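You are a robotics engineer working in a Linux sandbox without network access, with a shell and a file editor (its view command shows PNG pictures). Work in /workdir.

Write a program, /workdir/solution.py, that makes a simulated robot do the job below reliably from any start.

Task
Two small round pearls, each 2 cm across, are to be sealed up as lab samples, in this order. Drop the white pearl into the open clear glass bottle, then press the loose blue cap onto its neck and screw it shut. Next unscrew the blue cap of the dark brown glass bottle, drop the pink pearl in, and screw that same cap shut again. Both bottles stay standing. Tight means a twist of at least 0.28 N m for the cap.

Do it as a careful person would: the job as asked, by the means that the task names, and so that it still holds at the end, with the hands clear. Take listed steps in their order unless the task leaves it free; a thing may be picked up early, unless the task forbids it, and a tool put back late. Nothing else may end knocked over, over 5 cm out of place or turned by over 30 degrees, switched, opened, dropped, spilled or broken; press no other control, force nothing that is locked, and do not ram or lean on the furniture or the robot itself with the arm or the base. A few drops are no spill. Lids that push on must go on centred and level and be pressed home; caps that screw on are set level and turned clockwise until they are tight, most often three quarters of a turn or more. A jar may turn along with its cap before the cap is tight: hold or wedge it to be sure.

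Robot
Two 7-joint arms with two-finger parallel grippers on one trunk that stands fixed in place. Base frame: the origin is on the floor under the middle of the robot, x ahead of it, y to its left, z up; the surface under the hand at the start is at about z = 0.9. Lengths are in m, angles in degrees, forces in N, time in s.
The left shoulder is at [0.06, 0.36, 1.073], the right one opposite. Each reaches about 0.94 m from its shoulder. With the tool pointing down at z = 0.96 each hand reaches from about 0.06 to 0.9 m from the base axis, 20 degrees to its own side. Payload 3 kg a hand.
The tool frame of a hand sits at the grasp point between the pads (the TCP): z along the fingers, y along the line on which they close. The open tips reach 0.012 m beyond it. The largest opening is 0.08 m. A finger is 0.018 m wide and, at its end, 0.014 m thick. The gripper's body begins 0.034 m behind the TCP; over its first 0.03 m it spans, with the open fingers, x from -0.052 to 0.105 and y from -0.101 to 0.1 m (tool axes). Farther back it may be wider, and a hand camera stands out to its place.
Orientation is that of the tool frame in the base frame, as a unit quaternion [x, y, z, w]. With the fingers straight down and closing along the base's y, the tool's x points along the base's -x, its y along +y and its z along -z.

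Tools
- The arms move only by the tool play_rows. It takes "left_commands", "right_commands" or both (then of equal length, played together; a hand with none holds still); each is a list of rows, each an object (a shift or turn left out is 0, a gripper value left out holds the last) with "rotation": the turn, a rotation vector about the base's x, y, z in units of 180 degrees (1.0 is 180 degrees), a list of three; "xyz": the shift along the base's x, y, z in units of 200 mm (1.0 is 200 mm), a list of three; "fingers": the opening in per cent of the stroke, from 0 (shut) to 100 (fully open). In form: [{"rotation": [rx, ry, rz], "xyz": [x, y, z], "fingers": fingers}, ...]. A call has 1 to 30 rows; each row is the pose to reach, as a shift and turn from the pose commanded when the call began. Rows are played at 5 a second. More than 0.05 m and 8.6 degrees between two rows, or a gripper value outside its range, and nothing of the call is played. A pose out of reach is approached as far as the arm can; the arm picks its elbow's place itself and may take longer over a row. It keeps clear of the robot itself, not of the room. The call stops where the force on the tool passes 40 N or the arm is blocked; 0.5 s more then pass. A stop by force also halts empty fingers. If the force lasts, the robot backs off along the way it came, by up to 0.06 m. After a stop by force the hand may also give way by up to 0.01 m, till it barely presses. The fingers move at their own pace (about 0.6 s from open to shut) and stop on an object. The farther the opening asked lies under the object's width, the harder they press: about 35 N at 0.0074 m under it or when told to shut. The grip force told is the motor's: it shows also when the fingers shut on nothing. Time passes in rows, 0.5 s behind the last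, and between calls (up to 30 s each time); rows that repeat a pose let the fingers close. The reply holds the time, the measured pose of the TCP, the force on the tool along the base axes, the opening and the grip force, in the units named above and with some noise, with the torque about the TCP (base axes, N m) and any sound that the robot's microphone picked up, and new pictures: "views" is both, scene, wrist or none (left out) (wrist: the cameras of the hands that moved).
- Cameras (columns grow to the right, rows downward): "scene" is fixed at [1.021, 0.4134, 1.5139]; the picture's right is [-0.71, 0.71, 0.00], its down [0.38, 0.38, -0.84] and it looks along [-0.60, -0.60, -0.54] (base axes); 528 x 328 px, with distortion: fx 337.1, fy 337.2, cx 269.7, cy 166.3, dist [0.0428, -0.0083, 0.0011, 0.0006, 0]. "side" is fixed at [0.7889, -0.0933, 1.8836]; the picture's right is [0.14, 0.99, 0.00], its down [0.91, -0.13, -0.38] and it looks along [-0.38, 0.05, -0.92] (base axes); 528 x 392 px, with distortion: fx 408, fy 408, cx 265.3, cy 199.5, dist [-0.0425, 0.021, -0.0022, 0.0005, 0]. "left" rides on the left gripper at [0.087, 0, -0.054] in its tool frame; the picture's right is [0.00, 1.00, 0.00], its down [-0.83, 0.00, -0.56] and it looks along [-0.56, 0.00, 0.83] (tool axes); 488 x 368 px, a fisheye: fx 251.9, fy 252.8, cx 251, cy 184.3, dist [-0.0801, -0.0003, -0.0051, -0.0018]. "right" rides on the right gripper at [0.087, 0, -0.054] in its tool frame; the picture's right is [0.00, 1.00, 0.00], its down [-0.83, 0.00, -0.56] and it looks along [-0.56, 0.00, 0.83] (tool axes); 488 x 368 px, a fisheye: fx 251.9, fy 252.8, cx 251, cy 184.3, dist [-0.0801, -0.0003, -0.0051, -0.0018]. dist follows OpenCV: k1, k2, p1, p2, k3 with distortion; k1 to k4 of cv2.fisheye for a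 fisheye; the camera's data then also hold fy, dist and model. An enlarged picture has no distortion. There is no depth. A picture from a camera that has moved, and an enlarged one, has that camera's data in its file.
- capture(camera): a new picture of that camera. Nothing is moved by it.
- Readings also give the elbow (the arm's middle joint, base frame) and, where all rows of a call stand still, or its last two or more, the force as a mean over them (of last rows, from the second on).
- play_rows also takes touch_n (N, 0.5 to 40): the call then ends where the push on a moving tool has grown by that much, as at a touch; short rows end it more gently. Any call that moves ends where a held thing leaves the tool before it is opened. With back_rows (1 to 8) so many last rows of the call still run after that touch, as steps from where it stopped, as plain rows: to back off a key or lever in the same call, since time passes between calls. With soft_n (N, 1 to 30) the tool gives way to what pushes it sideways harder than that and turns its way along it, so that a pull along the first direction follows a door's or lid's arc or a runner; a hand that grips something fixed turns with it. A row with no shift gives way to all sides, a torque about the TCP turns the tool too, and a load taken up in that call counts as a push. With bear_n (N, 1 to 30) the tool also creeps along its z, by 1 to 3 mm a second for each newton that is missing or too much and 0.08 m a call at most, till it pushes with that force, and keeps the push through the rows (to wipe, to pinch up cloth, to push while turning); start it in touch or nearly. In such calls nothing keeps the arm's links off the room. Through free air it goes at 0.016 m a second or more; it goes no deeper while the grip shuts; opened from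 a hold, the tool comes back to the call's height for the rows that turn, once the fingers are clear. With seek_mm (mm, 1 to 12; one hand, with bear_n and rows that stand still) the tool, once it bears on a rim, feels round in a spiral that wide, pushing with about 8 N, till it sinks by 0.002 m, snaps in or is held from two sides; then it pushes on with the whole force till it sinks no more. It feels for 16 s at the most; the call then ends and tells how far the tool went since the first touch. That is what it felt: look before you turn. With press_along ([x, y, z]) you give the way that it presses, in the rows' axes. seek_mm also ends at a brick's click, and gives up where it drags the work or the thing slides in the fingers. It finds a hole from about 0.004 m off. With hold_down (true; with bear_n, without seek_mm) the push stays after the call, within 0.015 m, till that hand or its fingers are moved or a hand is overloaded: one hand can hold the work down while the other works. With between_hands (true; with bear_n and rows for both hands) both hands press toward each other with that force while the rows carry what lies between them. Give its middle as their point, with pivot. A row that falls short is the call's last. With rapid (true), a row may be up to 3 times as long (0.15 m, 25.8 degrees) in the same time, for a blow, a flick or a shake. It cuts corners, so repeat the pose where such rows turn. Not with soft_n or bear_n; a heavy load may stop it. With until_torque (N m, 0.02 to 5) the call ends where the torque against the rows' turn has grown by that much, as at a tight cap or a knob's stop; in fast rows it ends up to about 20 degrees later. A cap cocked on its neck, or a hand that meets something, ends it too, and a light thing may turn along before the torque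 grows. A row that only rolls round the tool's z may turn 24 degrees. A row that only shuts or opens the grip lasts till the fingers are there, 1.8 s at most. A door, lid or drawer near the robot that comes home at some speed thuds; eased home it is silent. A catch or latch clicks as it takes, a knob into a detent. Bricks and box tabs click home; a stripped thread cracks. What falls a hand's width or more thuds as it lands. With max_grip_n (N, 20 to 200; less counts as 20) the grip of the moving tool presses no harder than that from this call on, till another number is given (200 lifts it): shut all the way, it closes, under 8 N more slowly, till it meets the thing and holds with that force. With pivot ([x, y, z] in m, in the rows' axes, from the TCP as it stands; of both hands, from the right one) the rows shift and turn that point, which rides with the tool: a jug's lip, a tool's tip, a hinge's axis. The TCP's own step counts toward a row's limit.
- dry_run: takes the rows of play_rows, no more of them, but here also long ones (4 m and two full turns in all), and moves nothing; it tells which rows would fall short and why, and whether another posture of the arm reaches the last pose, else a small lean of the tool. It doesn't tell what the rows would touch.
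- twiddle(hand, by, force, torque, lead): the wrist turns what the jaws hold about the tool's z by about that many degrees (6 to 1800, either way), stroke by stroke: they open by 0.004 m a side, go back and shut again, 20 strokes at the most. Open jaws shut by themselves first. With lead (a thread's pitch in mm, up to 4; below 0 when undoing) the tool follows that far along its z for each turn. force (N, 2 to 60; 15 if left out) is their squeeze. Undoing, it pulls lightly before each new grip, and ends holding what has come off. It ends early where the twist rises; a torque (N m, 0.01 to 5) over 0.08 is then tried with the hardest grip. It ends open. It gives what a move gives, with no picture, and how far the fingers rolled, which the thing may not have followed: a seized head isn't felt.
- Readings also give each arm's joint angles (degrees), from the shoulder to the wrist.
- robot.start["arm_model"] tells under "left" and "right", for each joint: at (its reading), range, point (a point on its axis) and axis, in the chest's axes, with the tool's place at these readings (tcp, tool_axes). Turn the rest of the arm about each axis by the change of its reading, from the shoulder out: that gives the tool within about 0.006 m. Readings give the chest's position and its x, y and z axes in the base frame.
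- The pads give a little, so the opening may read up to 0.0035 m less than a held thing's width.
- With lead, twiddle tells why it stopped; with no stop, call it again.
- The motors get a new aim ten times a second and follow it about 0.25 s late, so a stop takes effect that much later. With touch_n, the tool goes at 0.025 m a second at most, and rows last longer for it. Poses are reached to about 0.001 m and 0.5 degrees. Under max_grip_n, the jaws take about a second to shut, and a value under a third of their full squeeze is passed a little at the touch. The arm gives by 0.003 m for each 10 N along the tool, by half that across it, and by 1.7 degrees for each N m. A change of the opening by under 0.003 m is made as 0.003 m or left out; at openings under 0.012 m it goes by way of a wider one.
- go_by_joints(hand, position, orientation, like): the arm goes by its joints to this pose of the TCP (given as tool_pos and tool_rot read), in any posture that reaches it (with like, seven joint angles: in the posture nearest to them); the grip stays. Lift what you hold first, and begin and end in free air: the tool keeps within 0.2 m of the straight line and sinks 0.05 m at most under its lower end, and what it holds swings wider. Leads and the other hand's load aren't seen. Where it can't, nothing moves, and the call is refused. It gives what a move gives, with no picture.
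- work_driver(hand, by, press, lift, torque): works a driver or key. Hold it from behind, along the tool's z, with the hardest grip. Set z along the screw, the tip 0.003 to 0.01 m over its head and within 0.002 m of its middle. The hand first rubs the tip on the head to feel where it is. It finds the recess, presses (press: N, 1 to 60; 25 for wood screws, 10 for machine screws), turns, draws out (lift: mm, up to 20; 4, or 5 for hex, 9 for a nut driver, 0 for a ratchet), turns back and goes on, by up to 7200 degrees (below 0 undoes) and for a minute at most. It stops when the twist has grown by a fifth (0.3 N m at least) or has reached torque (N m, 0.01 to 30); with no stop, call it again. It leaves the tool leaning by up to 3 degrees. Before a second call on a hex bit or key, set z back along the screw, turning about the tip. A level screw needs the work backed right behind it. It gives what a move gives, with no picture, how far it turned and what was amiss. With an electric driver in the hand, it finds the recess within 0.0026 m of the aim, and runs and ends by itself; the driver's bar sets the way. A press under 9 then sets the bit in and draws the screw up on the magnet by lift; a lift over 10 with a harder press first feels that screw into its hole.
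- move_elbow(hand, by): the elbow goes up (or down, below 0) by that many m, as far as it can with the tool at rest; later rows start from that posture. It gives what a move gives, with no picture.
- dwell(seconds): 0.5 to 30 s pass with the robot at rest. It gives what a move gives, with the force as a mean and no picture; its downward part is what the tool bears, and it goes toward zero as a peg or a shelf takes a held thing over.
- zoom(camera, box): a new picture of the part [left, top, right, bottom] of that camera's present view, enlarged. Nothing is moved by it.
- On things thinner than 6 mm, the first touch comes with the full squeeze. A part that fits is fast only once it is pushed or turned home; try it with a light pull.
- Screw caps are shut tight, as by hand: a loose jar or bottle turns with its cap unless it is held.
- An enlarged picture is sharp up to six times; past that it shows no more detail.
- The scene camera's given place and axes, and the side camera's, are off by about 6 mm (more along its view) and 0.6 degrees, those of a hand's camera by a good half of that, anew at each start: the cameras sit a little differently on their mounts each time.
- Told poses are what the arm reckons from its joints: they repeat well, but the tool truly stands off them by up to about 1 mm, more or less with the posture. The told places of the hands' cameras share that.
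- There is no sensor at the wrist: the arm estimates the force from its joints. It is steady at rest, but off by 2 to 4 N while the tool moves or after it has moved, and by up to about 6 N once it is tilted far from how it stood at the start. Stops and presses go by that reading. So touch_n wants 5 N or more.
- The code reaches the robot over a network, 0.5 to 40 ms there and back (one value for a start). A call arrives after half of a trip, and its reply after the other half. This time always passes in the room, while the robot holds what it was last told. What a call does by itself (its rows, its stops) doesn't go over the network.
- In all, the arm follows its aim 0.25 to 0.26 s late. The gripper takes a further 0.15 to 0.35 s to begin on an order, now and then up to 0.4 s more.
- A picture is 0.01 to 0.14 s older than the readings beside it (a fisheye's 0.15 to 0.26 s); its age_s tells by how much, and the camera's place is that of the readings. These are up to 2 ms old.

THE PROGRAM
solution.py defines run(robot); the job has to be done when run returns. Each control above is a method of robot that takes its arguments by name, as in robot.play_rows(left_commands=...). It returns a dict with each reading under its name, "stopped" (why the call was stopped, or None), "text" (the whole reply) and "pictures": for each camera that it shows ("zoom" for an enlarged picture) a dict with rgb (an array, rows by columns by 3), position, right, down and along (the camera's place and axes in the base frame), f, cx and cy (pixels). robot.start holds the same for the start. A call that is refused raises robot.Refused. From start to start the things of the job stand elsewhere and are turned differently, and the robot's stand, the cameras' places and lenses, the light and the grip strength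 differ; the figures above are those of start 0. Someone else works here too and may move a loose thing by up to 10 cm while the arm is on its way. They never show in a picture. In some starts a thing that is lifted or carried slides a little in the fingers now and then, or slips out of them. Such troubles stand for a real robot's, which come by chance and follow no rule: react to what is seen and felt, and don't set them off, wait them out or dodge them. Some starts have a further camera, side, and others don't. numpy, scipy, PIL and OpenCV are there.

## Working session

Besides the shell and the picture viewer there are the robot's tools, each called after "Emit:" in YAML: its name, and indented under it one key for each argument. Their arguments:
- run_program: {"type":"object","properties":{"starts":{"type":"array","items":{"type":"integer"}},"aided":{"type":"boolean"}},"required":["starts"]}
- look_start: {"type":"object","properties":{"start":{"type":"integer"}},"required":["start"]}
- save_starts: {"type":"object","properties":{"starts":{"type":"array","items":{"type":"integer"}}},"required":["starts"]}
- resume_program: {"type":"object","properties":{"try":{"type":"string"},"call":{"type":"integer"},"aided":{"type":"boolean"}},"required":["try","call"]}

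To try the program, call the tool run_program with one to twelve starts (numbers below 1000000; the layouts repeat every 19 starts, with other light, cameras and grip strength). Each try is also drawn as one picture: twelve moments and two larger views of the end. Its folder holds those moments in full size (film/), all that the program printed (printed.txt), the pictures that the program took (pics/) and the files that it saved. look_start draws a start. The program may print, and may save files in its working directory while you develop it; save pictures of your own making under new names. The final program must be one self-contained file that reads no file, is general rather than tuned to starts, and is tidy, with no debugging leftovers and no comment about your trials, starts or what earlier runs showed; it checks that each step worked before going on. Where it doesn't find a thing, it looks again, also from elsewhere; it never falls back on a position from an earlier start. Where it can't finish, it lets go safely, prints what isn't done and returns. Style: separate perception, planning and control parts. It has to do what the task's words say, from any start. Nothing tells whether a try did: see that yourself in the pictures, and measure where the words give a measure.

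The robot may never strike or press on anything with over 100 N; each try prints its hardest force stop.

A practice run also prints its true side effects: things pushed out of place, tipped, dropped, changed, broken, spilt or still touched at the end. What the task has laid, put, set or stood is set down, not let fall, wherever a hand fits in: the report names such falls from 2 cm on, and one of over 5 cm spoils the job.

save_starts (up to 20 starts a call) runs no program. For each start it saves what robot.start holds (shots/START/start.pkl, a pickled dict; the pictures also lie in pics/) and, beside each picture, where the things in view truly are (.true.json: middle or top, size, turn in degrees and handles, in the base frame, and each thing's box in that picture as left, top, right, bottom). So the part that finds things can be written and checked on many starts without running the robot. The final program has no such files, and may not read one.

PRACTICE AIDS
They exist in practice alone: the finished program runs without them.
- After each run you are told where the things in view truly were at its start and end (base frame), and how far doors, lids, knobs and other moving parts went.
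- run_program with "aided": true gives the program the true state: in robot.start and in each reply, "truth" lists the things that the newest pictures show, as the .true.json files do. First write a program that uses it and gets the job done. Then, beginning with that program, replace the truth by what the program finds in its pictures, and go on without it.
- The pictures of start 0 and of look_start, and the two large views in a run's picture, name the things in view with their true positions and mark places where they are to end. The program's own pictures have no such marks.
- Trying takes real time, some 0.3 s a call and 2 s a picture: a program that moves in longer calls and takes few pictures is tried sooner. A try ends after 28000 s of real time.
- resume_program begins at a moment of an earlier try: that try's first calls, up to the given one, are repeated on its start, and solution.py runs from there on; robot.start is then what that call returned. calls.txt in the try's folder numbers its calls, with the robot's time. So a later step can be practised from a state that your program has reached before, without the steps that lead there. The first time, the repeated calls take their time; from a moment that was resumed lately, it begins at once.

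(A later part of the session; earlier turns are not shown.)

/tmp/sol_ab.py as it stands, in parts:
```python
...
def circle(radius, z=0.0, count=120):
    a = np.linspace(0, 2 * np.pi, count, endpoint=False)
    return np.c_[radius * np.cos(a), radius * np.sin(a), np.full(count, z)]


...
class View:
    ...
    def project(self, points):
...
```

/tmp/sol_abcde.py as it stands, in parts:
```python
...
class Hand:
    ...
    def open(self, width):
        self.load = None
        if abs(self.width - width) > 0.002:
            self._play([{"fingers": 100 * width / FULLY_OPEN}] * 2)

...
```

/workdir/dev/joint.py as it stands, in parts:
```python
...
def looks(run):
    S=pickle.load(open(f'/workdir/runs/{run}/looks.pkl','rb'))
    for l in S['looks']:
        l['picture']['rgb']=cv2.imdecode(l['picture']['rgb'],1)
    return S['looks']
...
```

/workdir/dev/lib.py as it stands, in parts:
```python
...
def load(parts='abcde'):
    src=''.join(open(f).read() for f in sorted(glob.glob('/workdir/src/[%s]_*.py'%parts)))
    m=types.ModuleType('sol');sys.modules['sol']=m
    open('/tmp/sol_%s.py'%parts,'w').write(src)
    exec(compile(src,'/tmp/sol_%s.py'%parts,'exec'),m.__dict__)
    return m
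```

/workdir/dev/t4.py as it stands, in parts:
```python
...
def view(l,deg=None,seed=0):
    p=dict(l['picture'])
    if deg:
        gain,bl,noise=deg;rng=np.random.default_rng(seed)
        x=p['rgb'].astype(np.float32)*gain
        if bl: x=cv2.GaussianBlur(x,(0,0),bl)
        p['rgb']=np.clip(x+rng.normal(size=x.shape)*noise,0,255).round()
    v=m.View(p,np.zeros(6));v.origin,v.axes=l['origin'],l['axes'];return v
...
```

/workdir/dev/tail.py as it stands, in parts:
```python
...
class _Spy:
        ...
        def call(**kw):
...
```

```bash
cd /workdir/dev && cat > show.py <<'EOF'
# show.py run call... : logged looks side by side
from t4 import *
from PIL import Image
run=sys.argv[1];calls=list(map(int,sys.argv[2:]));ims=[]
for l in looks(run):
    if l['call'] in calls:
        im=np.ascontiguousarray(l['picture']['rgb']);v=view(l)
        if l['truth']:
            uv=v.project(np.array(l['truth']['centre'],float));cv2.circle(im,tuple(map(int,uv)),3,(255,0,0),1)
        cv2.putText(im,'%d %s'%(l['call'],l['look']),(5,15),0,0.5,(255,255,0));ims.append(cv2.resize(im,(480,480)))
Image.fromarray(np.hstack(ims)).save('/tmp/show.png')
EOF
python3 show.py 027_start43 270 293 265
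```

```text
(no output)
```

View /tmp/show.png

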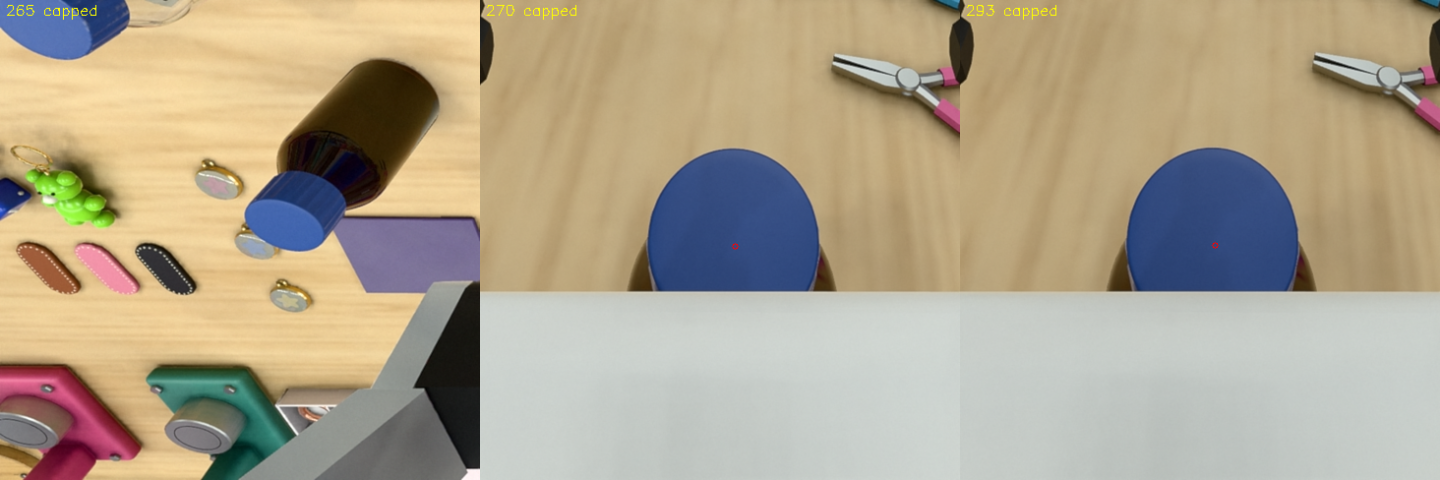

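```bash
cd /workdir && for s in 53 55; do echo == $s; grep -B9 -A1 "PRINT Trying" runs/027_start$s/log.txt | cut -c1-250; done
```

```text
== 53
[411 530s] go r [0.6902, -0.0212, 1.1166] yaw 30.0 F [-0.3, 0.4, 0.4] Tz 0.02 0.09 w 0.065 g 0.0 q [25, 32, 5, 67, -3, 82, 0]     
[413 531s] see cap exp [ 0.6909 -0.0216] range 0.27 [ 0.6904 -0.0211] dz 1.2 sh 0.97 axis [0. 0. 1.] true [0.69, -0.02, 0.913] tilt 0 ERR [ 0.4 -1.1]
[414 533s] pl r [0.6906, -0.0211, 0.9724] yaw 30.0 F [1.8, 0.6, 0.3] Tz 0.0 0.21 w 0.065 g 0.0      
[416 534s] see cap exp [ 0.6904 -0.0211] range 0.14 [ 0.6901 -0.0209] dz 0.2 sh 0.99 axis [0. 0. 1.] true [0.69, -0.02, 0.913] tilt 0 ERR [ 0.1 -0.9]
[416 534s] << approach cost 2.4 az 30 tilt -0
[417 537s] pl r [0.6893, -0.0209, 0.918] yaw 30.0 F [0.1, 1.2, 0.9] Tz 0.03 0.16 w 0.065 g 0.0   {'touch_n': 10}   
[418 540s] pl r [0.6897, -0.0208, 0.9181] yaw 30.1 F [-0.1, 0.6, 0.7] Tz 0.03 0.16 w 0.0469 g 16.9 in [-1  1  5] t0 y-59   {'max_grip_n': 20}   
[419 541s] pl r [0.6902, -0.0213, 0.9723] yaw 30.1 F [-0.2, 1.0, 0.6] Tz 0.04 0.08 w 0.0469 g 17.0 in [-1  0  5] t0 y-59      
[420 543s] pl r [0.6909, -0.0214, 1.1158] yaw 30.1 F [0.0, 1.9, 0.0] Tz 0.06 0.02 w 0.0403 g 0.1    thud STOP stopped in row 8 (right hand): the held thing left the tool; the commanded pose is now the measured one 
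[420 543s] PRINT Trying to screw the brown bottle shut again: the right hand was stopped: stopped in row 8 (right hand): the held thing left the tool; the commanded pose is now the measured one.
[420 543s] >> let_go
--
[468 608s] go r [0.7034, -0.0288, 1.115] yaw -0.1 F [0.3, 0.9, 0.4] Tz -0.32 0.14 w 0.065 g 0.1 q [27, 34, 0, 63, 0, 83, 27]     
[470 609s] see cap exp [ 0.7034 -0.0295] range 0.27 [ 0.703  -0.0291] dz 1.3 sh 0.99 axis [0. 0. 1.] true [0.703, -0.028, 0.913] tilt 0 ERR [-0.  -1.1]
[471 611s] pl r [0.7029, -0.0295, 0.9735] yaw 0.0 F [1.4, 2.4, 0.6] Tz -0.35 0.06 w 0.065 g 0.0      
[473 612s] see cap exp [ 0.703  -0.0291] range 0.14 [ 0.7032 -0.0292] dz 0.2 sh 1.00 axis [0. 0. 1.] true [0.703, -0.028, 0.913] tilt 0 ERR [ 0.2 -1.2]
[473 612s] << approach cost 2.4 az -0 tilt -0
[474 615s] pl r [0.7034, -0.029, 0.9174] yaw 0.0 F [-0.4, 1.8, 1.8] Tz -0.35 0.21 w 0.065 g 0.0   {'touch_n': 10}   
[475 618s] pl r [0.7034, -0.029, 0.9175] yaw -0.1 F [-0.4, 1.9, 2.0] Tz -0.35 0.21 w 0.0459 g 20.9 in [0 0 4] t0 y-50   {'max_grip_n': 20}   
[476 619s] pl r [0.7027, -0.0301, 0.9728] yaw -0.0 F [-0.5, 0.1, 0.3] Tz -0.35 0.0 w 0.0459 g 20.8 in [1 0 5] t0 y-50      
[477 620s] pl r [0.7029, -0.0295, 1.0432] yaw 0.0 F [0.2, 1.1, -0.2] Tz -0.33 0.1 w 0.0373 g 0.1     STOP stopped in row 4 (right hand): the held thing left the tool; the commanded pose is now the measured one 
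[477 620s] PRINT Trying to screw the brown bottle shut again: the cap slipped out of the right hand.
[477 620s] >> let_go
--
[525 686s] go r [0.6909, -0.0534, 1.1162] yaw 29.8 F [0.3, 1.0, -0.4] Tz 0.02 0.01 w 0.0663 g 0.1 q [21, 28, 7, 73, -3, 79, -2]     
[527 687s] see cap exp [ 0.6915 -0.0527] range 0.27 [ 0.6914 -0.0521] dz 1.5 sh 0.99 axis [0. 0. 1.] true [0.691, -0.051, 0.913] tilt 0 ERR [ 0.4 -1.1]
[528 690s] pl r [0.6919, -0.0507, 0.9728] yaw 30.3 F [-0.1, 1.9, 0.4] Tz -0.02 0.08 w 0.0663 g 0.0      
[530 690s] see cap exp [ 0.6914 -0.0521] range 0.14 [ 0.6915 -0.0521] dz 0.3 sh 1.00 axis [0. 0. 1.] true [0.691, -0.051, 0.913] tilt 0 ERR [ 0.5 -1.1]
[530 690s] << approach cost 2.3 az 30 tilt -0
[531 694s] pl r [0.6911, -0.0521, 0.9175] yaw 30.1 F [-0.3, -0.2, 0.5] Tz -0.05 0.08 w 0.0663 g 0.0   {'touch_n': 10}   
[532 696s] pl r [0.6911, -0.0521, 0.9177] yaw 30.1 F [-0.3, -0.1, 0.6] Tz -0.05 0.08 w 0.0465 g 16.7 in [-1  1  5] t0 y-51   {'max_grip_n': 20}   
[533 697s] pl r [0.6919, -0.0513, 0.9733] yaw 30.1 F [-0.3, -0.2, -0.5] Tz -0.05 0.0 w 0.0465 g 16.6 in [0 0 4] t0 y-51      
[534 700s] pl r [0.6911, -0.0529, 1.1158] yaw 30.1 F [0.2, 2.3, 0.5] Tz -0.03 0.17 w 0.0383 g 0.1    thud STOP stopped in row 8 (right hand): the held thing left the tool; the commanded pose is now the measured one 
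[534 700s] PRINT Trying to screw the brown bottle shut again: the cap slipped out of the right hand.
[534 700s] >> let_go
== 55
[320 486s] pl l [0.4799, 0.3961, 1.3223] yaw 0.1 F [-0.3, 2.8, 0.0] Tz 0.16 -0.2 w 0.0659 g 0.1      
[321 488s] go l [0.6309, 0.3691, 1.1167] yaw 30.0 F [-0.5, 1.0, 0.4] Tz 0.14 -0.26 w 0.0659 g 0.1 q [-4, 2, 4, 108, 0, 69, 29]     
[323 489s] see cap exp [0.6311 0.3692] range 0.27 [0.6309 0.3694] dz 1.6 sh 0.99 axis [0. 0. 1.] true [0.63, 0.369, 0.913] tilt 0 ERR [0.9 0.4]
[324 491s] pl l [0.631, 0.3689, 0.9735] yaw 29.9 F [-0.6, 1.7, -0.9] Tz 0.05 -0.24 w 0.0659 g 0.0      
[326 492s] see cap exp [0.6309 0.3694] range 0.14 [0.6308 0.3698] dz 0.5 sh 0.99 axis [0. 0. 1.] true [0.63, 0.369, 0.913] tilt 0 ERR [0.8 0.8]
[326 492s] << approach cost 1.8 az 30 tilt -0
[327 495s] pl l [0.631, 0.3701, 0.9177] yaw 30.0 F [-1.1, 0.4, 1.6] Tz 0.13 -0.25 w 0.0659 g 0.2   {'touch_n': 10}   
[328 497s] pl l [0.631, 0.37, 0.9178] yaw 30.0 F [-1.0, 0.3, 1.6] Tz 0.13 -0.25 w 0.0465 g 17.1 in [1 0 5] t0 y-171   {'max_grip_n': 20}   
[329 498s] pl l [0.6308, 0.3691, 0.9734] yaw 29.9 F [-1.1, 1.8, -1.1] Tz 0.15 -0.26 w 0.0405 g 0.0     STOP stopped in row 3 (left hand): the held thing left the tool; the commanded pose is now the measured one 
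[329 498s] PRINT Trying to screw the brown bottle shut again: the left hand was stopped: stopped in row 3 (left hand): the held thing left the tool; the commanded pose is now the measured one.
[329 498s] >> let_go
--
[364 542s] pl l [0.4799, 0.3956, 1.3227] yaw 0.2 F [-1.0, 1.9, 0.3] Tz 0.14 -0.09 w 0.0659 g 0.0      
[365 545s] go l [0.6285, 0.364, 1.116] yaw -75.0 F [0.3, 1.9, 1.6] Tz 0.16 -0.08 w 0.0659 g 0.0 q [-9, 2, 9, 109, 0, 69, -75]     
[367 546s] see cap exp [0.6287 0.3643] range 0.27 [0.6277 0.3637] dz 1.5 sh 0.99 axis [0. 0. 1.] true [0.627, 0.364, 0.913] tilt 0 ERR [ 0.7 -0.3]
[368 548s] pl l [0.6281, 0.3639, 0.9725] yaw -75.3 F [-0.9, 2.2, 1.5] Tz 0.12 -0.05 w 0.0659 g 0.0      
[370 549s] see cap exp [0.6277 0.3637] range 0.14 [0.6283 0.3634] dz 1.0 sh 0.97 axis [0. 0. 1.] true [0.627, 0.364, 0.913] tilt 0 ERR [ 1.3 -0.6]
[370 549s] << approach cost 2.0 az -75 tilt -0
[371 552s] pl l [0.6288, 0.363, 0.9177] yaw -75.0 F [-1.4, 1.3, 3.3] Tz 0.3 -0.12 w 0.0659 g 0.1   {'touch_n': 10}   
[372 554s] pl l [0.6283, 0.3631, 0.9178] yaw -75.0 F [-1.3, 1.3, 2.7] Tz 0.22 -0.11 w 0.0464 g 17.1 in [1 0 5] t0 y-173   {'max_grip_n': 20}   
[373 556s] pl l [0.6282, 0.3643, 0.9729] yaw -74.9 F [-1.9, 2.1, -1.5] Tz 0.02 -0.09 w 0.0393 g 0.0     STOP stopped in row 3 (left hand): the held thing left the tool; the commanded pose is now the measured one 
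[373 556s] PRINT Trying to screw the brown bottle shut again: the left hand was stopped: stopped in row 3 (left hand): the held thing left the tool; the commanded pose is now the measured one.
[373 556s] >> let_go
```

```bash
cd /workdir && n=$(grep -n ">> take_off" runs/027_start52/log.txt | head -1 | cut -d: -f1); m=$(grep -n "While letting" runs/027_start52/log.txt | head -1 | cut -d: -f1); sed -n "$((n-8)),$((m+8))p" runs/027_start52/log.txt | grep -v ">> regrip\|w 0.0[56][0-9]* g 0" | cut -c1-190
```

```text
[205 271s] >> approach left brown bottle
[209 274s] see capped exp [0.5396 0.2185] range 0.16 [0.5403 0.2179] dz 0.3 sh 1.00  true [0.54, 0.218, 1.029] tilt 0 ERR [ 0.3 -0.1]
[212 276s] see capped exp [0.5403 0.2179] range 0.12 [0.5404 0.2177] dz 0.0 sh 1.00  true [0.54, 0.218, 1.029] tilt 0 ERR [ 0.4 -0.3]
[212 276s] << approach cost 3.3 az -50 tilt -0
[213 278s] >> take_off left brown bottle
[215 281s] pl l [0.5407, 0.2177, 1.0361] yaw -50.2 F [1.6, 2.5, -2.6] Tz 0.03 0.52 w 0.0463 g 19.7 in [ 1 -1  7] t0 y5   {'max_grip_n': 20}   
[215 281s] << regrip idle -0.21 [('cap', [0.539, 0.218, 1.029], 5.0, 0), ('lab', [0.539, 0.218, 0.968], 5.0, 0)]
[216 283s] pl l [0.5406, 0.2177, 1.0394] yaw -50.2 F [1.1, 1.7, -1.8] Tz 0.03 0.63 w 0.0463 g 20.4 in [ 1 -1  7] t0 y5   {'touch_n': 9}  STOP stopped in row 5 (left hand): the force on the t
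[217 283s] pl l [0.5407, 0.2178, 1.0374] yaw -50.2 F [-0.4, 0.7, 1.3] Tz 0.09 0.52 w 0.0463 g 19.8 in [ 1 -1  7] t0 y5      
[220 288s] pl l [0.5401, 0.2169, 1.0364] yaw -85.2 F [-2.5, -0.3, -2.2] Tz -0.07 0.54 w 0.047 g 41.5 in [ 1 -1  5] t0 y5   {'max_grip_n': 200}   
[220 288s] << regrip idle -0.25 [('cap', [0.539, 0.218, 1.031], 5.0, 0), ('lab', [0.54, 0.218, 0.971], 5.0, 0)]
[221 291s] pl l [0.5411, 0.2179, 1.0365] yaw -14.7 F [1.1, 2.0, -2.8] Tz -0.14 0.46 w 0.047 g 40.7 in [2 0 4] t0 y75      
[224 296s] pl l [0.5403, 0.2169, 1.0367] yaw -85.4 F [-1.7, -0.5, 2.2] Tz -0.02 0.45 w 0.0463 g 41.4 in [2 0 5] t0 y74   {'max_grip_n': 200}   
[224 296s] << regrip idle -0.27 [('cap', [0.54, 0.219, 1.032], 74.0, 0), ('lab', [0.54, 0.218, 0.97], 4.0, 0)]
[225 299s] pl l [0.5415, 0.2175, 1.0375] yaw -15.2 F [3.4, 3.5, -2.5] Tz -0.15 0.56 w 0.0463 g 41.1 in [3 0 5] t1 y144      
[228 305s] pl l [0.5404, 0.2177, 1.0362] yaw -85.1 F [-0.6, 1.6, -0.5] Tz 0.02 0.69 w 0.0462 g 21.1 in [0 0 3] t0 y144   {'max_grip_n': 20}   
[228 305s] << regrip idle -0.27 [('cap', [0.54, 0.218, 1.033], 144.0, 0), ('lab', [0.54, 0.218, 0.97], 4.0, 0)]
[229 308s] pl l [0.541, 0.2182, 1.0369] yaw -15.2 F [0.2, 1.3, 0.4] Tz -0.1 0.73 w 0.0462 g 20.0 in [1 0 4] t0 y-146      
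[232 313s] pl l [0.54, 0.2173, 1.0358] yaw -84.9 F [0.2, 0.5, 0.2] Tz -0.06 0.59 w 0.0468 g 20.3 in [ 2 -1  3] t0 y-147   {'max_grip_n': 20}   
[232 313s] << regrip idle -0.36 [('cap', [0.539, 0.219, 1.033], -147.0, 0), ('lab', [0.54, 0.218, 0.97], 4.0, 0)]
[233 316s] pl l [0.5407, 0.2182, 1.0367] yaw -14.9 F [4.8, 3.6, -1.6] Tz -0.14 0.62 w 0.0468 g 20.8 in [ 2 -1  3] t1 y-77      
[236 322s] pl l [0.5396, 0.2159, 1.0356] yaw -85.6 F [2.0, 3.1, -1.3] Tz 0.07 0.35 w 0.0468 g 18.1 in [ 1 -1  3] t1 y-148   {'max_grip_n': 20}   
[236 322s] << regrip idle -0.36 [('cap', [0.539, 0.217, 1.033], -148.0, 1), ('lab', [0.54, 0.218, 0.971], 3.0, 1)]
[237 325s] pl l [0.5403, 0.2161, 1.0369] yaw -15.6 F [3.8, 5.9, -2.7] Tz -0.13 0.62 w 0.0468 g 17.9 in [ 2 -1  2] t1 y-78      
[240 331s] pl l [0.5382, 0.2157, 1.036] yaw -84.9 F [5.5, 4.8, -1.9] Tz -0.01 0.68 w 0.0469 g 18.4 in [1 0 2] t2 y-147   {'max_grip_n': 20}   
[240 331s] << regrip idle -0.38 [('cap', [0.538, 0.217, 1.034], -147.0, 2), ('lab', [0.539, 0.218, 0.971], 3.0, 2)]
[241 334s] pl l [0.5385, 0.2158, 1.0364] yaw -15.2 F [7.7, 6.9, -0.3] Tz -0.13 0.64 w 0.0468 g 18.5 in [2 0 1] t2 y-77      
[245 342s] pl l [0.5379, 0.2157, 1.0358] yaw -85.1 F [3.3, 5.9, -0.8] Tz -0.11 0.77 w 0.0469 g 18.0 in [1 0 2] t2 y-148   {'max_grip_n': 20}   
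[245 342s] << regrip idle -0.36 [('cap', [0.538, 0.217, 1.034], -148.0, 2), ('lab', [0.54, 0.217, 0.971], 2.0, 2)]
[246 344s] pl l [0.539, 0.2157, 1.0369] yaw -15.1 F [4.7, 5.6, -0.3] Tz 0.09 0.68 w 0.0469 g 18.2 in [2 0 2] t2 y-77      
[250 351s] pl l [0.5381, 0.2155, 1.0361] yaw -85.2 F [2.3, 2.9, -1.4] Tz -0.15 0.53 w 0.0469 g 18.6 in [1 0 2] t2 y-148   {'max_grip_n': 20}   
[250 351s] << regrip idle -0.37 [('cap', [0.538, 0.217, 1.034], -148.0, 2), ('lab', [0.539, 0.218, 0.972], 1.0, 2)]
[251 354s] pl l [0.5387, 0.2158, 1.0374] yaw -15.3 F [4.7, 5.3, -0.9] Tz -0.09 0.67 w 0.0469 g 17.8 in [2 0 2] t2 y-77      
[252 356s] pl l [0.5386, 0.2154, 1.04] yaw -15.3 F [3.7, 3.7, -3.7] Tz 0.02 0.52 w 0.0469 g 18.2 in [2 0 2] t2 y-77   {'touch_n': 9}  STOP stopped in row 5 (left hand): the force on the tool
[253 356s] pl l [0.5396, 0.2158, 1.0385] yaw -15.4 F [-1.9, 0.8, 2.0] Tz 0.09 0.54 w 0.0469 g 18.6 in [2 0 2] t2 y-77      
[256 362s] pl l [0.5389, 0.2159, 1.0371] yaw -85.1 F [-0.3, 0.6, 6.9] Tz 0.03 0.57 w 0.0468 g 19.5 in [ 1 -1  2] t1 y-147   {'max_grip_n': 20}   
[256 362s] << regrip idle -0.21 [('cap', [0.538, 0.217, 1.035], -147.0, 1), ('lab', [0.54, 0.218, 0.972], 1.0, 1)]
[257 365s] pl l [0.5395, 0.2165, 1.0382] yaw -15.1 F [-0.9, 0.8, 6.8] Tz -0.07 0.57 w 0.0468 g 19.6 in [2 0 2] t2 y-77      
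[260 370s] pl l [0.5388, 0.216, 1.0366] yaw -85.2 F [-3.4, -0.3, 8.9] Tz -0.06 0.76 w 0.0468 g 19.6 in [ 1 -1  2] t2 y-147   {'max_grip_n': 20}   
[260 370s] << regrip idle -0.40 [('cap', [0.538, 0.217, 1.035], -147.0, 2), ('lab', [0.54, 0.218, 0.972], 0.0, 2)]
[261 373s] pl l [0.5396, 0.2159, 1.0377] yaw -15.4 F [-1.7, 1.0, 9.1] Tz -0.09 0.74 w 0.0468 g 19.6 in [2 0 2] t2 y-78      
[264 379s] pl l [0.5384, 0.2162, 1.0365] yaw -85.4 F [-1.6, 0.7, 7.9] Tz -0.16 0.57 w 0.0469 g 20.2 in [1 0 2] t2 y-147   {'max_grip_n': 20}   
[264 379s] << regrip idle -0.26 [('cap', [0.538, 0.217, 1.035], -147.0, 2), ('lab', [0.54, 0.218, 0.972], -2.0, 2)]
[265 382s] pl l [0.5395, 0.2157, 1.0373] yaw -15.6 F [0.2, 0.0, 7.6] Tz -0.16 0.67 w 0.0468 g 19.9 in [2 0 1] t2 y-78      
[266 384s] pl l [0.5392, 0.2164, 1.0423] yaw -15.5 F [0.8, 0.5, -3.3] Tz -0.18 0.6 w 0.0468 g 19.2 in [2 0 2] t2 y-77   {'touch_n': 9}  STOP stopped in row 8 (left hand): the force on the to
[267 384s] pl l [0.54, 0.2164, 1.0387] yaw -15.5 F [-3.7, -1.3, 4.2] Tz -0.07 0.78 w 0.0468 g 20.0 in [2 0 2] t2 y-77      
[271 391s] pl l [0.5386, 0.2167, 1.0367] yaw -85.2 F [-3.3, -0.8, 9.3] Tz -0.06 0.62 w 0.0468 g 40.3 in [1 0 2] t2 y-147   {'max_grip_n': 200}   
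[271 391s] << regrip idle -0.35 [('cap', [0.538, 0.218, 1.035], -147.0, 2), ('lab', [0.54, 0.218, 0.972], -3.0, 2)]
[272 394s] pl l [0.5396, 0.2166, 1.0381] yaw -15.2 F [-2.5, 0.3, 8.2] Tz -0.07 0.87 w 0.0466 g 40.3 in [2 0 2] t2 y-77      
[275 399s] pl l [0.539, 0.2157, 1.0361] yaw -85.2 F [-6.0, 1.4, 11.2] Tz 0.05 0.51 w 0.0466 g 40.8 in [ 1 -1  2] t2 y-147   {'max_grip_n': 200}   
[275 399s] << regrip idle -0.34 [('cap', [0.538, 0.217, 1.034], -147.0, 2), ('lab', [0.541, 0.217, 0.971], -4.0, 2)]
[276 402s] pl l [0.5396, 0.2161, 1.0376] yaw -15.6 F [-4.2, 0.4, 11.8] Tz 0.0 0.78 w 0.0466 g 40.3 in [ 2 -1  2] t2 y-77      
[279 407s] pl l [0.5381, 0.2162, 1.0363] yaw -85.1 F [-3.6, 1.7, 11.2] Tz -0.12 0.42 w 0.0468 g 19.8 in [2 0 1] t2 y-147   {'max_grip_n': 20}   
[279 407s] << regrip idle -0.29 [('cap', [0.538, 0.218, 1.035], -147.0, 2), ('lab', [0.54, 0.218, 0.972], -4.0, 2)]
[280 410s] pl l [0.5392, 0.2162, 1.038] yaw -15.3 F [-0.6, 0.3, 11.9] Tz -0.04 0.59 w 0.0468 g 19.5 in [ 2 -1  2] t2 y-77      
[283 416s] pl l [0.5385, 0.216, 1.0359] yaw -85.4 F [-4.4, 1.8, 13.5] Tz -0.03 0.52 w 0.0468 g 19.2 in [2 0 2] t2 y-147   {'max_grip_n': 20}   
[283 416s] << regrip idle -0.25 [('cap', [0.538, 0.218, 1.034], -147.0, 2), ('lab', [0.54, 0.218, 0.971], -4.0, 2)]
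[284 418s] pl l [0.5394, 0.2161, 1.0373] yaw -15.3 F [-2.2, 1.9, 14.5] Tz 0.05 0.68 w 0.0468 g 19.0 in [ 2 -1  2] t3 y-77      
[287 424s] pl l [0.5378, 0.2161, 1.0362] yaw -85.1 F [-2.9, 1.7, 13.1] Tz 0.03 0.73 w 0.0469 g 19.6 in [ 2 -1  2] t3 y-147   {'max_grip_n': 20}   
[287 424s] << regrip idle -0.33 [('cap', [0.537, 0.218, 1.034], -147.0, 3), ('lab', [0.54, 0.218, 0.971], -4.0, 2)]
[288 427s] pl l [0.5391, 0.2162, 1.037] yaw -15.3 F [-1.2, 3.7, 12.8] Tz -0.14 0.63 w 0.0469 g 19.3 in [2 0 2] t2 y-77      
[291 433s] pl l [0.5384, 0.2152, 1.0359] yaw -85.1 F [-2.0, 2.6, 13.0] Tz -0.05 0.85 w 0.0468 g 20.0 in [2 0 2] t2 y-146   {'max_grip_n': 20}   
[291 433s] << regrip idle -0.24 [('cap', [0.538, 0.217, 1.034], -146.0, 2), ('lab', [0.54, 0.218, 0.971], -4.0, 2)]
[292 436s] pl l [0.5397, 0.2161, 1.0366] yaw -15.3 F [0.5, 3.7, 13.8] Tz -0.06 0.55 w 0.0468 g 19.8 in [ 3 -1  2] t2 y-76      
[295 441s] pl l [0.5377, 0.2155, 1.0361] yaw -85.1 F [-3.9, 5.6, 12.2] Tz 0.0 0.63 w 0.0469 g 20.8 in [3 0 2] t2 y-146   {'max_grip_n': 20}   
[295 441s] << regrip idle -0.24 [('cap', [0.537, 0.218, 1.034], -146.0, 2), ('lab', [0.54, 0.218, 0.971], -4.0, 2)]
[296 444s] pl l [0.539, 0.216, 1.0366] yaw -15.4 F [-0.4, 4.2, 11.1] Tz -0.09 0.8 w 0.0468 g 20.1 in [ 2 -1  2] t3 y-76      
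[299 449s] pl l [0.538, 0.2153, 1.0355] yaw -85.1 F [-3.6, 4.4, 10.4] Tz -0.07 0.68 w 0.0469 g 20.0 in [ 2 -1  2] t2 y-146   {'max_grip_n': 20}   
[299 449s] << regrip idle -0.39 [('cap', [0.537, 0.217, 1.034], -146.0, 2), ('lab', [0.54, 0.218, 0.971], -4.0, 2)]
[300 452s] pl l [0.5394, 0.2156, 1.0374] yaw -15.3 F [1.0, 4.3, 8.4] Tz -0.09 0.76 w 0.0468 g 19.5 in [2 0 2] t3 y-76      
[301 455s] pl l [0.5383, 0.2165, 1.0455] yaw -15.3 F [1.7, 4.0, 0.1] Tz -0.06 0.49 w 0.0468 g 19.5 in [2 0 1] t3 y-76   {'touch_n': 9}  STOP stopped in row 10 (left hand): the force on the t
[302 456s] pl l [0.5401, 0.2157, 1.0413] yaw -15.3 F [-2.4, 3.3, 9.2] Tz -0.05 0.66 w 0.0468 g 19.6 in [2 0 1] t3 y-76      
[302 456s] PRINT Trying to unscrew the brown bottle's cap: the cap does not come off.
[302 456s] >> let_go
[305 459s] PRINT While letting go: the left hand was stopped: stopped in row 4 (left hand): the force on the tool passed its limit at 47 N (the readings are from after the stop); the command
[308 463s] pl l [0.5382, 0.2227, 1.0998] yaw -14.8 F [2.0, 1.7, -1.7] Tz -0.11 0.46 w 0.0797 g 0.1      
[309 465s] go l [0.4799, 0.397, 1.324] yaw -0.1 F [0.7, -0.4, -0.8] Tz -0.01 0.71 w 0.0797 g 0.1 q [-4, -21, 0, 103, 0, 98, -5]     
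[310 466s] pl r [0.5403, 0.2184, 0.9966] yaw -49.2 F [4.1, 1.2, 2.6] Tz 0.02 0.52 w 0.0799 g 0.0      
[311 467s] pl r [0.5641, 0.188, 0.958] yaw -49.4 F [2.8, 1.6, -0.6] Tz -0.02 0.6 w 0.0799 g 0.2      
[312 469s] pl r [0.5647, 0.1884, 1.0656] yaw -49.2 F [3.5, 3.9, 2.4] Tz -0.04 0.71 w 0.0799 g 0.1      
[313 471s] pl r [0.5649, 0.1882, 1.1467] yaw -49.4 F [4.6, 1.4, 0.0] Tz -0.03 0.72 w 0.0799 g 0.0      
```

```bash
cd /workdir && awk -F'[][ ]' '($2>=226 && $2<=240) || ($2>=301 && $2<=309)' runs/027_start52/log.txt | grep -v ">> regrip" | cut -c1-190; cat dev/hook.py; python3 dev/hook.py 027; cat dev/x_stick.py; sed -n 230,236p runs/027_start52/calls.txt | cut -c1-200
```

```text
[226 301s] pl l [0.5403, 0.2172, 1.0374] yaw -15.2 F [0.2, 2.0, -0.7] Tz -0.15 0.56 w 0.0603 g 0.0      
[227 303s] pl l [0.5406, 0.2179, 1.0363] yaw -85.4 F [-1.4, 1.8, -1.8] Tz 0.02 0.56 w 0.0603 g 0.0      
[228 305s] pl l [0.5404, 0.2177, 1.0362] yaw -85.1 F [-0.6, 1.6, -0.5] Tz 0.02 0.69 w 0.0462 g 21.1 in [0 0 3] t0 y144   {'max_grip_n': 20}   
[228 305s] << regrip idle -0.27 [('cap', [0.54, 0.218, 1.033], 144.0, 0), ('lab', [0.54, 0.218, 0.97], 4.0, 0)]
[229 308s] pl l [0.541, 0.2182, 1.0369] yaw -15.2 F [0.2, 1.3, 0.4] Tz -0.1 0.73 w 0.0462 g 20.0 in [1 0 4] t0 y-146      
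[230 309s] pl l [0.5411, 0.2182, 1.0369] yaw -15.2 F [0.1, 1.1, 0.2] Tz -0.08 0.71 w 0.0602 g 0.0      
[231 312s] pl l [0.5398, 0.2172, 1.0359] yaw -85.2 F [-0.2, 0.6, -0.4] Tz -0.08 0.65 w 0.0602 g 0.2      
[232 313s] pl l [0.54, 0.2173, 1.0358] yaw -84.9 F [0.2, 0.5, 0.2] Tz -0.06 0.59 w 0.0468 g 20.3 in [ 2 -1  3] t0 y-147   {'max_grip_n': 20}   
[232 313s] << regrip idle -0.36 [('cap', [0.539, 0.219, 1.033], -147.0, 0), ('lab', [0.54, 0.218, 0.97], 4.0, 0)]
[233 316s] pl l [0.5407, 0.2182, 1.0367] yaw -14.9 F [4.8, 3.6, -1.6] Tz -0.14 0.62 w 0.0468 g 20.8 in [ 2 -1  3] t1 y-77      
[234 318s] pl l [0.5413, 0.2199, 1.0365] yaw -14.5 F [5.8, 7.5, -0.6] Tz -0.2 0.62 w 0.0588 g 0.1      
[235 320s] pl l [0.5411, 0.2174, 1.0354] yaw -85.2 F [8.5, 3.9, -3.5] Tz 0.01 0.74 w 0.0587 g 0.0      
[236 322s] pl l [0.5396, 0.2159, 1.0356] yaw -85.6 F [2.0, 3.1, -1.3] Tz 0.07 0.35 w 0.0468 g 18.1 in [ 1 -1  3] t1 y-148   {'max_grip_n': 20}   
[236 322s] << regrip idle -0.36 [('cap', [0.539, 0.217, 1.033], -148.0, 1), ('lab', [0.54, 0.218, 0.971], 3.0, 1)]
[237 325s] pl l [0.5403, 0.2161, 1.0369] yaw -15.6 F [3.8, 5.9, -2.7] Tz -0.13 0.62 w 0.0468 g 17.9 in [ 2 -1  2] t1 y-78      
[238 327s] pl l [0.5422, 0.2187, 1.0366] yaw -15.5 F [5.3, 7.4, -2.7] Tz -0.04 0.54 w 0.0588 g 0.2      
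[239 329s] pl l [0.5402, 0.2167, 1.036] yaw -85.1 F [11.0, 7.8, -2.4] Tz -0.03 0.73 w 0.0585 g 0.0      
[240 331s] pl l [0.5382, 0.2157, 1.036] yaw -84.9 F [5.5, 4.8, -1.9] Tz -0.01 0.68 w 0.0469 g 18.4 in [1 0 2] t2 y-147   {'max_grip_n': 20}   
[240 331s] << regrip idle -0.38 [('cap', [0.538, 0.217, 1.034], -147.0, 2), ('lab', [0.539, 0.218, 0.971], 3.0, 2)]
[301 455s] pl l [0.5383, 0.2165, 1.0455] yaw -15.3 F [1.7, 4.0, 0.1] Tz -0.06 0.49 w 0.0468 g 19.5 in [2 0 1] t3 y-76   {'touch_n': 9}  STOP stopped in row 10 (left hand): the force on the t
[302 456s] pl l [0.5401, 0.2157, 1.0413] yaw -15.3 F [-2.4, 3.3, 9.2] Tz -0.05 0.66 w 0.0468 g 19.6 in [2 0 1] t3 y-76      
[302 456s] PRINT Trying to unscrew the brown bottle's cap: the cap does not come off.
[302 456s] >> let_go
[303 457s] pl l [0.5414, 0.2174, 1.0405] yaw -15.1 F [1.0, 6.4, 7.4] Tz 0.0 0.69 w 0.0582 g 0.1      
[304 458s] pl l [0.5394, 0.2196, 1.0539] yaw -15.1 F [8.5, 6.0, -14.6] Tz 0.0 0.46 w 0.0578 g 0.0      
[305 459s] pl l [0.5382, 0.2225, 1.0782] yaw -15.1 F [0.9, 1.9, -2.3] Tz -0.04 0.58 w 0.0587 g 0.0     STOP stopped in row 4 (left hand): the force on the tool passed its limit at 47 N (the 
[305 459s] PRINT While letting go: the left hand was stopped: stopped in row 4 (left hand): the force on the tool passed its limit at 47 N (the readings are from after the stop); the command
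[306 460s] pl l [0.5389, 0.2235, 1.0774] yaw -14.8 F [4.1, 5.3, -2.6] Tz 0.06 0.63 w 0.0699 g 0.1      
[307 461s] pl l [0.5382, 0.2229, 1.0997] yaw -14.8 F [8.3, 13.3, -34.3] Tz 0.02 0.48 w 0.0693 g 0.0      
[308 463s] pl l [0.5382, 0.2227, 1.0998] yaw -14.8 F [2.0, 1.7, -1.7] Tz -0.11 0.46 w 0.0797 g 0.1      
[309 465s] go l [0.4799, 0.397, 1.324] yaw -0.1 F [0.7, -0.4, -0.8] Tz -0.01 0.71 w 0.0797 g 0.1 q [-4, -21, 0, 103, 0, 98, -5]     
import re,sys,glob
for f in sorted(sum([glob.glob(f'/workdir/runs/{p}*/log.txt') for p in sys.argv[1:]],[])):
    last=None;n=0;ev=[];mode=''
    for line in open(f):
        if '>> tighten' in line or '>> take_off' in line or '>> unscrew' in line: last=None;mode=line.split()[3]
        m=re.search(r' w ([\d.]+) g ([\d.]+) in \[[^\]]*\] t\d+ y(-?\d+)',line)
        if m and ' pl ' in line:
            y=int(m.group(3))
            if 'max_grip_n' in line:
                n+=1
                if last and abs((y-last[0]+180)%360-180)>4: ev.append((line.split()[0][1:],mode,(y-last[0]+180)%360-180,last[1],last[2]))
            last=(y,m.group(1),m.group(2))
        if '<< tighten' in line or '>> put_down' in line or '>> let_go' in line: last=None
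    print(f.split('/')[-2],n,ev)
027_start37 31 []
027_start39 29 []
027_start43 9 []
027_start50 32 []
027_start51 31 []
027_start52 49 [('236', 'take_off', -71, '0.0468', '20.8'), ('240', 'take_off', -69, '0.0468', '17.9'), ('245', 'take_off', -71, '0.0468', '18.5'), ('250', 'take_off', -71, '0.0469', '18.2'), ('256', 'take_off', -70, '0.0469', '18.6'), ('260', 'take_off', -70, '0.0468', '19.6'), ('264', 'take_off', -69, '0.0468', '19.6'), ('271', 'take_off', -70, '0.0468', '20.0'), ('275', 'take_off', -70, '0.0466', '40.3'), ('279', 'take_off', -70, '0.0466', '40.3'), ('283', 'take_off', -70, '0.0468', '19.5'), ('287', 'take_off', -70, '0.0468', '19.0'), ('291', 'take_off', -69, '0.0469', '19.3'), ('295', 'take_off', -70, '0.0468', '19.8'), ('299', 'take_off', -70, '0.0468', '20.1')]
027_start53 31 []
027_start54 28 [('213', 'tighten', 22, '0.0469', '18.0'), ('307', 'take_off', -7, '0.0462', '17.2')]
027_start55 31 []
def _main(robot):
    job=Job(robot);h=job.hands[0]
    h.grip(2*CAP_RADIUS,30)
    h.screw(70,pace=(0.01,6))
    h.step(0.022*UP,pace=(0.002,8),touch_n=9,may_stop=True)
    h.move(np.array([0.62,0.3445,1.066]));h.move(np.array([0.58,0.3445,1.116]))
    h.travel([np.array([10, 24, 6, 80, -2, 77, 30.])])
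    h.load=job.cap
    way=cap_ways(h.arm,np.array([0.7195,0.1895,0.913]),pointing(195),np.array([-0.001,0,0.003]))[0]
    h.advance(way.stops[1],way.rot)
    job.release(h,way)
    h.back_out()
    print([s for s in _ST["seen"] if s[1]=="cap" and s[2][0]>0.65])
230 309.2 s play_rows
231 311.5 s play_rows
232 313.4 s play_rows
233 316.3 s play_rows
234 317.6 s play_rows
235 320.0 s play_rows
236 321.9 s play_rows
```

```bash
cd /workdir && cat > dev/slips.py <<'EOF'
import re,sys,glob
for f in sorted(sum([glob.glob(f'/workdir/runs/{p}*/log.txt') for p in sys.argv[1:]],[])):
    ev=[];cur=None
    for line in open(f):
        m=re.match(r'\[(\d+) (\d+)s\] (pl|go) (\w) \[([^\]]*)\].* w ([\d.]+) g ([\d.]+)(?: in \[([^\]]*)\])?',line)
        if not m: continue
        n,t,_,h,p,w,g,i=m.groups();z=float(p.split(',')[2]);w=float(w);g=float(g);i=i and list(map(int,i.split()))
        if 'max_grip_n' in line and w<0.05: cur=dict(n=n,t=int(t),h=h,z=z,g=g,w=w,i=i,up=False,slid=0);continue
        if cur and h==cur['h']:
            if z>cur['z']+0.015 and not cur['up']: cur['up']=int(t)
            if i and cur['i']: cur['slid']=max(cur['slid'],max(abs(a-b) for a,b in zip(i,cur['i'])))
            if g<3:
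                if cur['up']: ev.append('%s%s g%.0f %ds%s%s'%('C' if cur['w']>0.04 else 'B' if cur['w']>0.03 else 'p',cur['n'],cur['g'],int(t)-cur['t'],' slid%d'%cur['slid'] if cur['slid']>3 else '',' SLIP z%.2f'%z if w<cur['w']-0.003 else ''))
                cur=None
    if ev: print(f.split('/')[-2],' | '.join(ev))
EOF
python3 dev/slips.py 01 02
```

```text
014_start3 p155 g21 10s | C211 g43 50s | C284 g43 47s | C360 g43 45s | C428 g43 45s | C503 g43 39s | C580 g43 49s
015_start1 p75 g20 14s | C142 g34 2s SLIP z1.03 | C182 g34 47s | C244 g34 45s | C301 g34 48s | C362 g34 46s | C421 g34 48s
015_start3 p92 g19 11s | C145 g43 17s
017_start0 p89 g20 12s | C136 g21 15s | C256 g28 19s | p305 g20 12s | C390 g17 16s
017_start1 p69 g20 15s | C140 g21 1s SLIP z0.97 | C181 g20 16s | C298 g30 21s | p346 g20 12s | C399 g20 18s
018_start1 C64 g21 19s | C103 g20 20s
019_start23 p69 g16 10s | C116 g16 16s
019_start28 p68 g18 11s | C178 g19 2s SLIP z0.97 | C220 g19 14s
019_start37 p69 g20 13s | C155 g16 31s | C196 g20 19s
020_start23 p69 g17 11s | C116 g16 15s | C239 g27 22s
020_start26 p67 g20 11s | C101 g17 23s | C142 g17 18s | C271 g25 27s | p310 g20 11s | C387 g17 17s
020_start28 p67 g18 11s | C180 g18 2s SLIP z0.97 | C222 g18 14s | C341 g31 51s slid17 | p385 g18 11s | C431 g18 14s
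020_start37 p69 g20 2s SLIP z1.04 | p95 g20 13s | C129 g17 29s | C170 g21 16s | C288 g26 6s | C374 g27 21s | p415 g20 1s | C502 g21 15s
021_start23 C1 g27 21s
022_start23 C1 g16 22s
024_start23 C20 g16 40s
025_start23 C1 g27 20s
026_start40 p94 g19 10s | C205 g19 17s | C331 g20 20s | p372 g20 11s | C451 g20 20s
026_start41 p67 g20 11s | C174 g16 17s | C299 g17 29s | p340 g20 12s | C386 g17 16s
026_start42 p92 g18 12s | C138 g16 13s | C268 g18 24s | p309 g17 14s | C389 g17 17s
026_start43 p71 g17 13s | C179 g18 33s | C327 g18 6s | C426 g17 30s | p466 g17 12s | C511 g18 2s SLIP z1.06 | C552 g18 17s
026_start44 p83 g18 12s | C131 g18 16s | C253 g19 23s | p293 g18 11s | C371 g18 18s
026_start46 p67 g17 11s | C115 g19 26s slid9 | C171 g20 14s | C295 g19 20s | p335 g18 13s | C388 g19 17s
026_start48 p67 g19 12s | C113 g19 15s | C237 g19 54s | p295 g17 11s | C342 g19 16s
026_start49 p67 g18 11s | C113 g19 20s | C235 g19 20s | p275 g19 11s | C321 g19 16s
027_start37 p69 g20 3s SLIP z1.09 | p94 g20 12s slid4 | C128 g17 3s SLIP z1.09 | C152 g17 32s | C194 g20 15s | C325 g17 28s | p367 g19 13s | C446 g17 16s
027_start39 p68 g17 14s | C138 g19 14s | C266 g18 20s | p307 g18 15s | C360 g17 16s
027_start43 p83 g17 13s | C193 g18 17s
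027_start50 p67 g17 11s | C114 g20 22s | C244 g19 6s slid23 SLIP z1.07 | C389 g20 15s SLIP z0.99 | p439 g18 11s
027_start51 p92 g20 3s SLIP z1.11 | p115 g19 12s | C162 g17 21s | C392 g18 22s | p432 g19 12s | C513 g18 13s
027_start52 p69 g18 12s | C115 g20 15s | C380 g20 21s | p420 g19 13s | C467 g21 13s
027_start53 p67 g20 13s | C180 g17 17s | C316 g17 22s | p356 g20 12s | C418 g17 3s SLIP z1.12 | C475 g21 2s SLIP z1.04 | C532 g17 4s SLIP z1.12 | C589 g21 15s
027_start54 p81 g18 12s | C189 g18 18s | C319 g18 26s | p361 g17 11s | C446 g18 14s
027_start55 p68 g19 12s | C115 g17 14s | C243 g17 50s | p283 g18 11s | C328 g17 1s SLIP z0.97 | C372 g17 2s SLIP z0.97 | C414 g17 14s
```

```bash
cd /workdir && python3 - <<'EOF'
import pickle
S=pickle.load(open('runs/027_start50/looks.pkl','rb'))
for s in S['seen']:
    if 395<=s[0]<=412 and s[1]=='cap': print(s)
EOF
sed -n 470,496p runs/027_start50/log.txt | cut -c1-170; ls runs/027_start50/film
```

```text
(395, 'cap', [0.611, 0.144, 1.116], 0, 11.0)
(395, 'cap', [0.546, -0.226, 1.029], 0, -160.0)
(396, 'cap', [0.611, 0.144, 1.116], 0, 11.0)
(396, 'cap', [0.546, -0.226, 1.029], 0, -160.0)
(397, 'cap', [0.63, -0.021, 1.116], 0, -94.0)
(397, 'cap', [0.546, -0.226, 1.029], 0, -160.0)
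(398, 'cap', [0.546, -0.226, 1.029], 0, -160.0)
(399, 'cap', [0.546, -0.226, 1.029], 0, -160.0)
(400, 'cap', [0.546, -0.226, 1.029], 0, -160.0)
(401, 'cap', [0.546, -0.226, 1.029], 0, -160.0)
(402, 'cap', [0.546, -0.226, 1.029], 0, -160.0)
(403, 'cap', [0.546, -0.226, 1.029], 0, -160.0)
(404, 'cap', [0.546, -0.226, 1.029], 0, -160.0)
(405, 'cap', [0.546, -0.226, 1.029], 0, -160.0)
(406, 'cap', [0.546, -0.226, 1.029], 0, -160.0)
(407, 'cap', [0.546, -0.226, 1.029], 0, -160.0)
(408, 'cap', [0.546, -0.226, 1.029], 0, -160.0)
(409, 'cap', [0.546, -0.226, 1.029], 0, -160.0)
(410, 'cap', [0.546, -0.226, 1.029], 0, -160.0)
(411, 'cap', [0.546, -0.226, 1.029], 0, -160.0)
(412, 'cap', [0.546, -0.226, 1.029], 0, -160.0)
[403 591s] pl l [0.6063, 0.1431, 0.9598] yaw -169.8 F [0.5, -2.1, 0.0] Tz -0.23 -0.05 w 0.0796 g 0.1      
[404 592s] pl l [0.5717, 0.1377, 0.9584] yaw -169.8 F [1.1, -2.7, 0.1] Tz -0.12 -0.05 w 0.0796 g 0.0      
[405 594s] pl l [0.5716, 0.137, 1.0666] yaw -169.8 F [1.2, -1.4, 0.0] Tz -0.31 -0.04 w 0.0796 g 0.0      
[406 595s] pl l [0.5757, 0.1342, 1.1459] yaw -169.9 F [1.9, -2.4, 0.4] Tz -0.31 -0.07 w 0.0796 g 0.0      
[407 597s] go l [0.5768, 0.3777, 1.2708] yaw -72.7 F [0.6, -2.9, 2.1] Tz -0.17 -0.1 w 0.0796 g 0.1 q [-3, -18, 16, 121, -59, 72, -22]     
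[408 599s] go l [0.4797, 0.396, 1.3228] yaw -0.0 F [0.3, -0.7, 0.3] Tz -0.13 -0.07 w 0.0796 g 0.1 q [-6, -21, 1, 104, 1, 98, -5]     
[408 599s] >> uncap brown bottle
[408 599s] >> survey brown bottle
[413 601s] see capped exp [ 0.5458 -0.2265] range 0.41 [ 0.5454 -0.2263] dz -1.0 sh 0.97  true [0.546, -0.226, 1.029] tilt 0 ERR [-0.6 -0.3]
[414 601s] see mouth exp [0.609  0.1427] range 0.48 [0.6118 0.1451] dz -1.1 sh 0.81  true [0.611, 0.144, 0.968] tilt 0 ERR [0.8 1.1]
[415 601s] see cap exp [ 0.598 -0.166] range 0.56 NONE  true [0.546, -0.226, 1.029] tilt 0 
[416 601s] see cap exp [ 0.6  -0.43] range 0.97 NONE   
[417 601s] see cap exp [ 0.852 -0.328] range 0.97 NONE   
[418 601s] see cap exp [ 0.592 -0.39 ] range 0.93 NONE   
[419 601s] see cap exp [ 0.616 -0.468] range 1.01 NONE   
[420 601s] see pink exp [0.8525 0.4031] range 0.66 [0.8525 0.4033] dz -1.3 sh 1.00  true [0.852, 0.401, 0.906] tilt 0 ERR [0.5 2.3]
[420 601s] >> let_go
[420 601s] >> drop pink pearl brown bottle
[420 601s] >> survey brown bottle
[423 601s] see capped exp [ 0.5454 -0.2263] range 0.41 [ 0.5454 -0.2263] dz -1.1 sh 0.97  true [0.546, -0.226, 1.029] tilt 0 ERR [-0.6 -0.3]
[424 601s] see mouth exp [0.6118 0.1451] range 0.48 [0.6119 0.1451] dz -0.6 sh 0.81  true [0.611, 0.144, 0.968] tilt 0 ERR [0.9 1.1]
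[425 601s] see cap exp [ 0.598 -0.166] range 0.56 NONE  true [0.546, -0.226, 1.029] tilt 0 
[426 601s] see cap exp [ 0.602 -0.436] range 0.97 NONE   
[427 601s] see cap exp [ 0.594 -0.396] range 0.94 NONE   
[428 601s] see cap exp [ 0.852 -0.326] range 0.97 NONE   
[429 601s] see pink exp [0.8525 0.4033] range 0.66 [0.8526 0.4033] dz -0.6 sh 1.00  true [0.852, 0.401, 0.906] tilt 0 ERR [0.6 2.3]
[429 601s] >> pick left pink pearl
00_0s.png
01_36s.png
02_77s.png
03_116s.png
04_166s.png
05_230s.png
06_318s.png
07_441s.png
08_605s.png
09_709s.png
10_829s.png
11_923s.png
```

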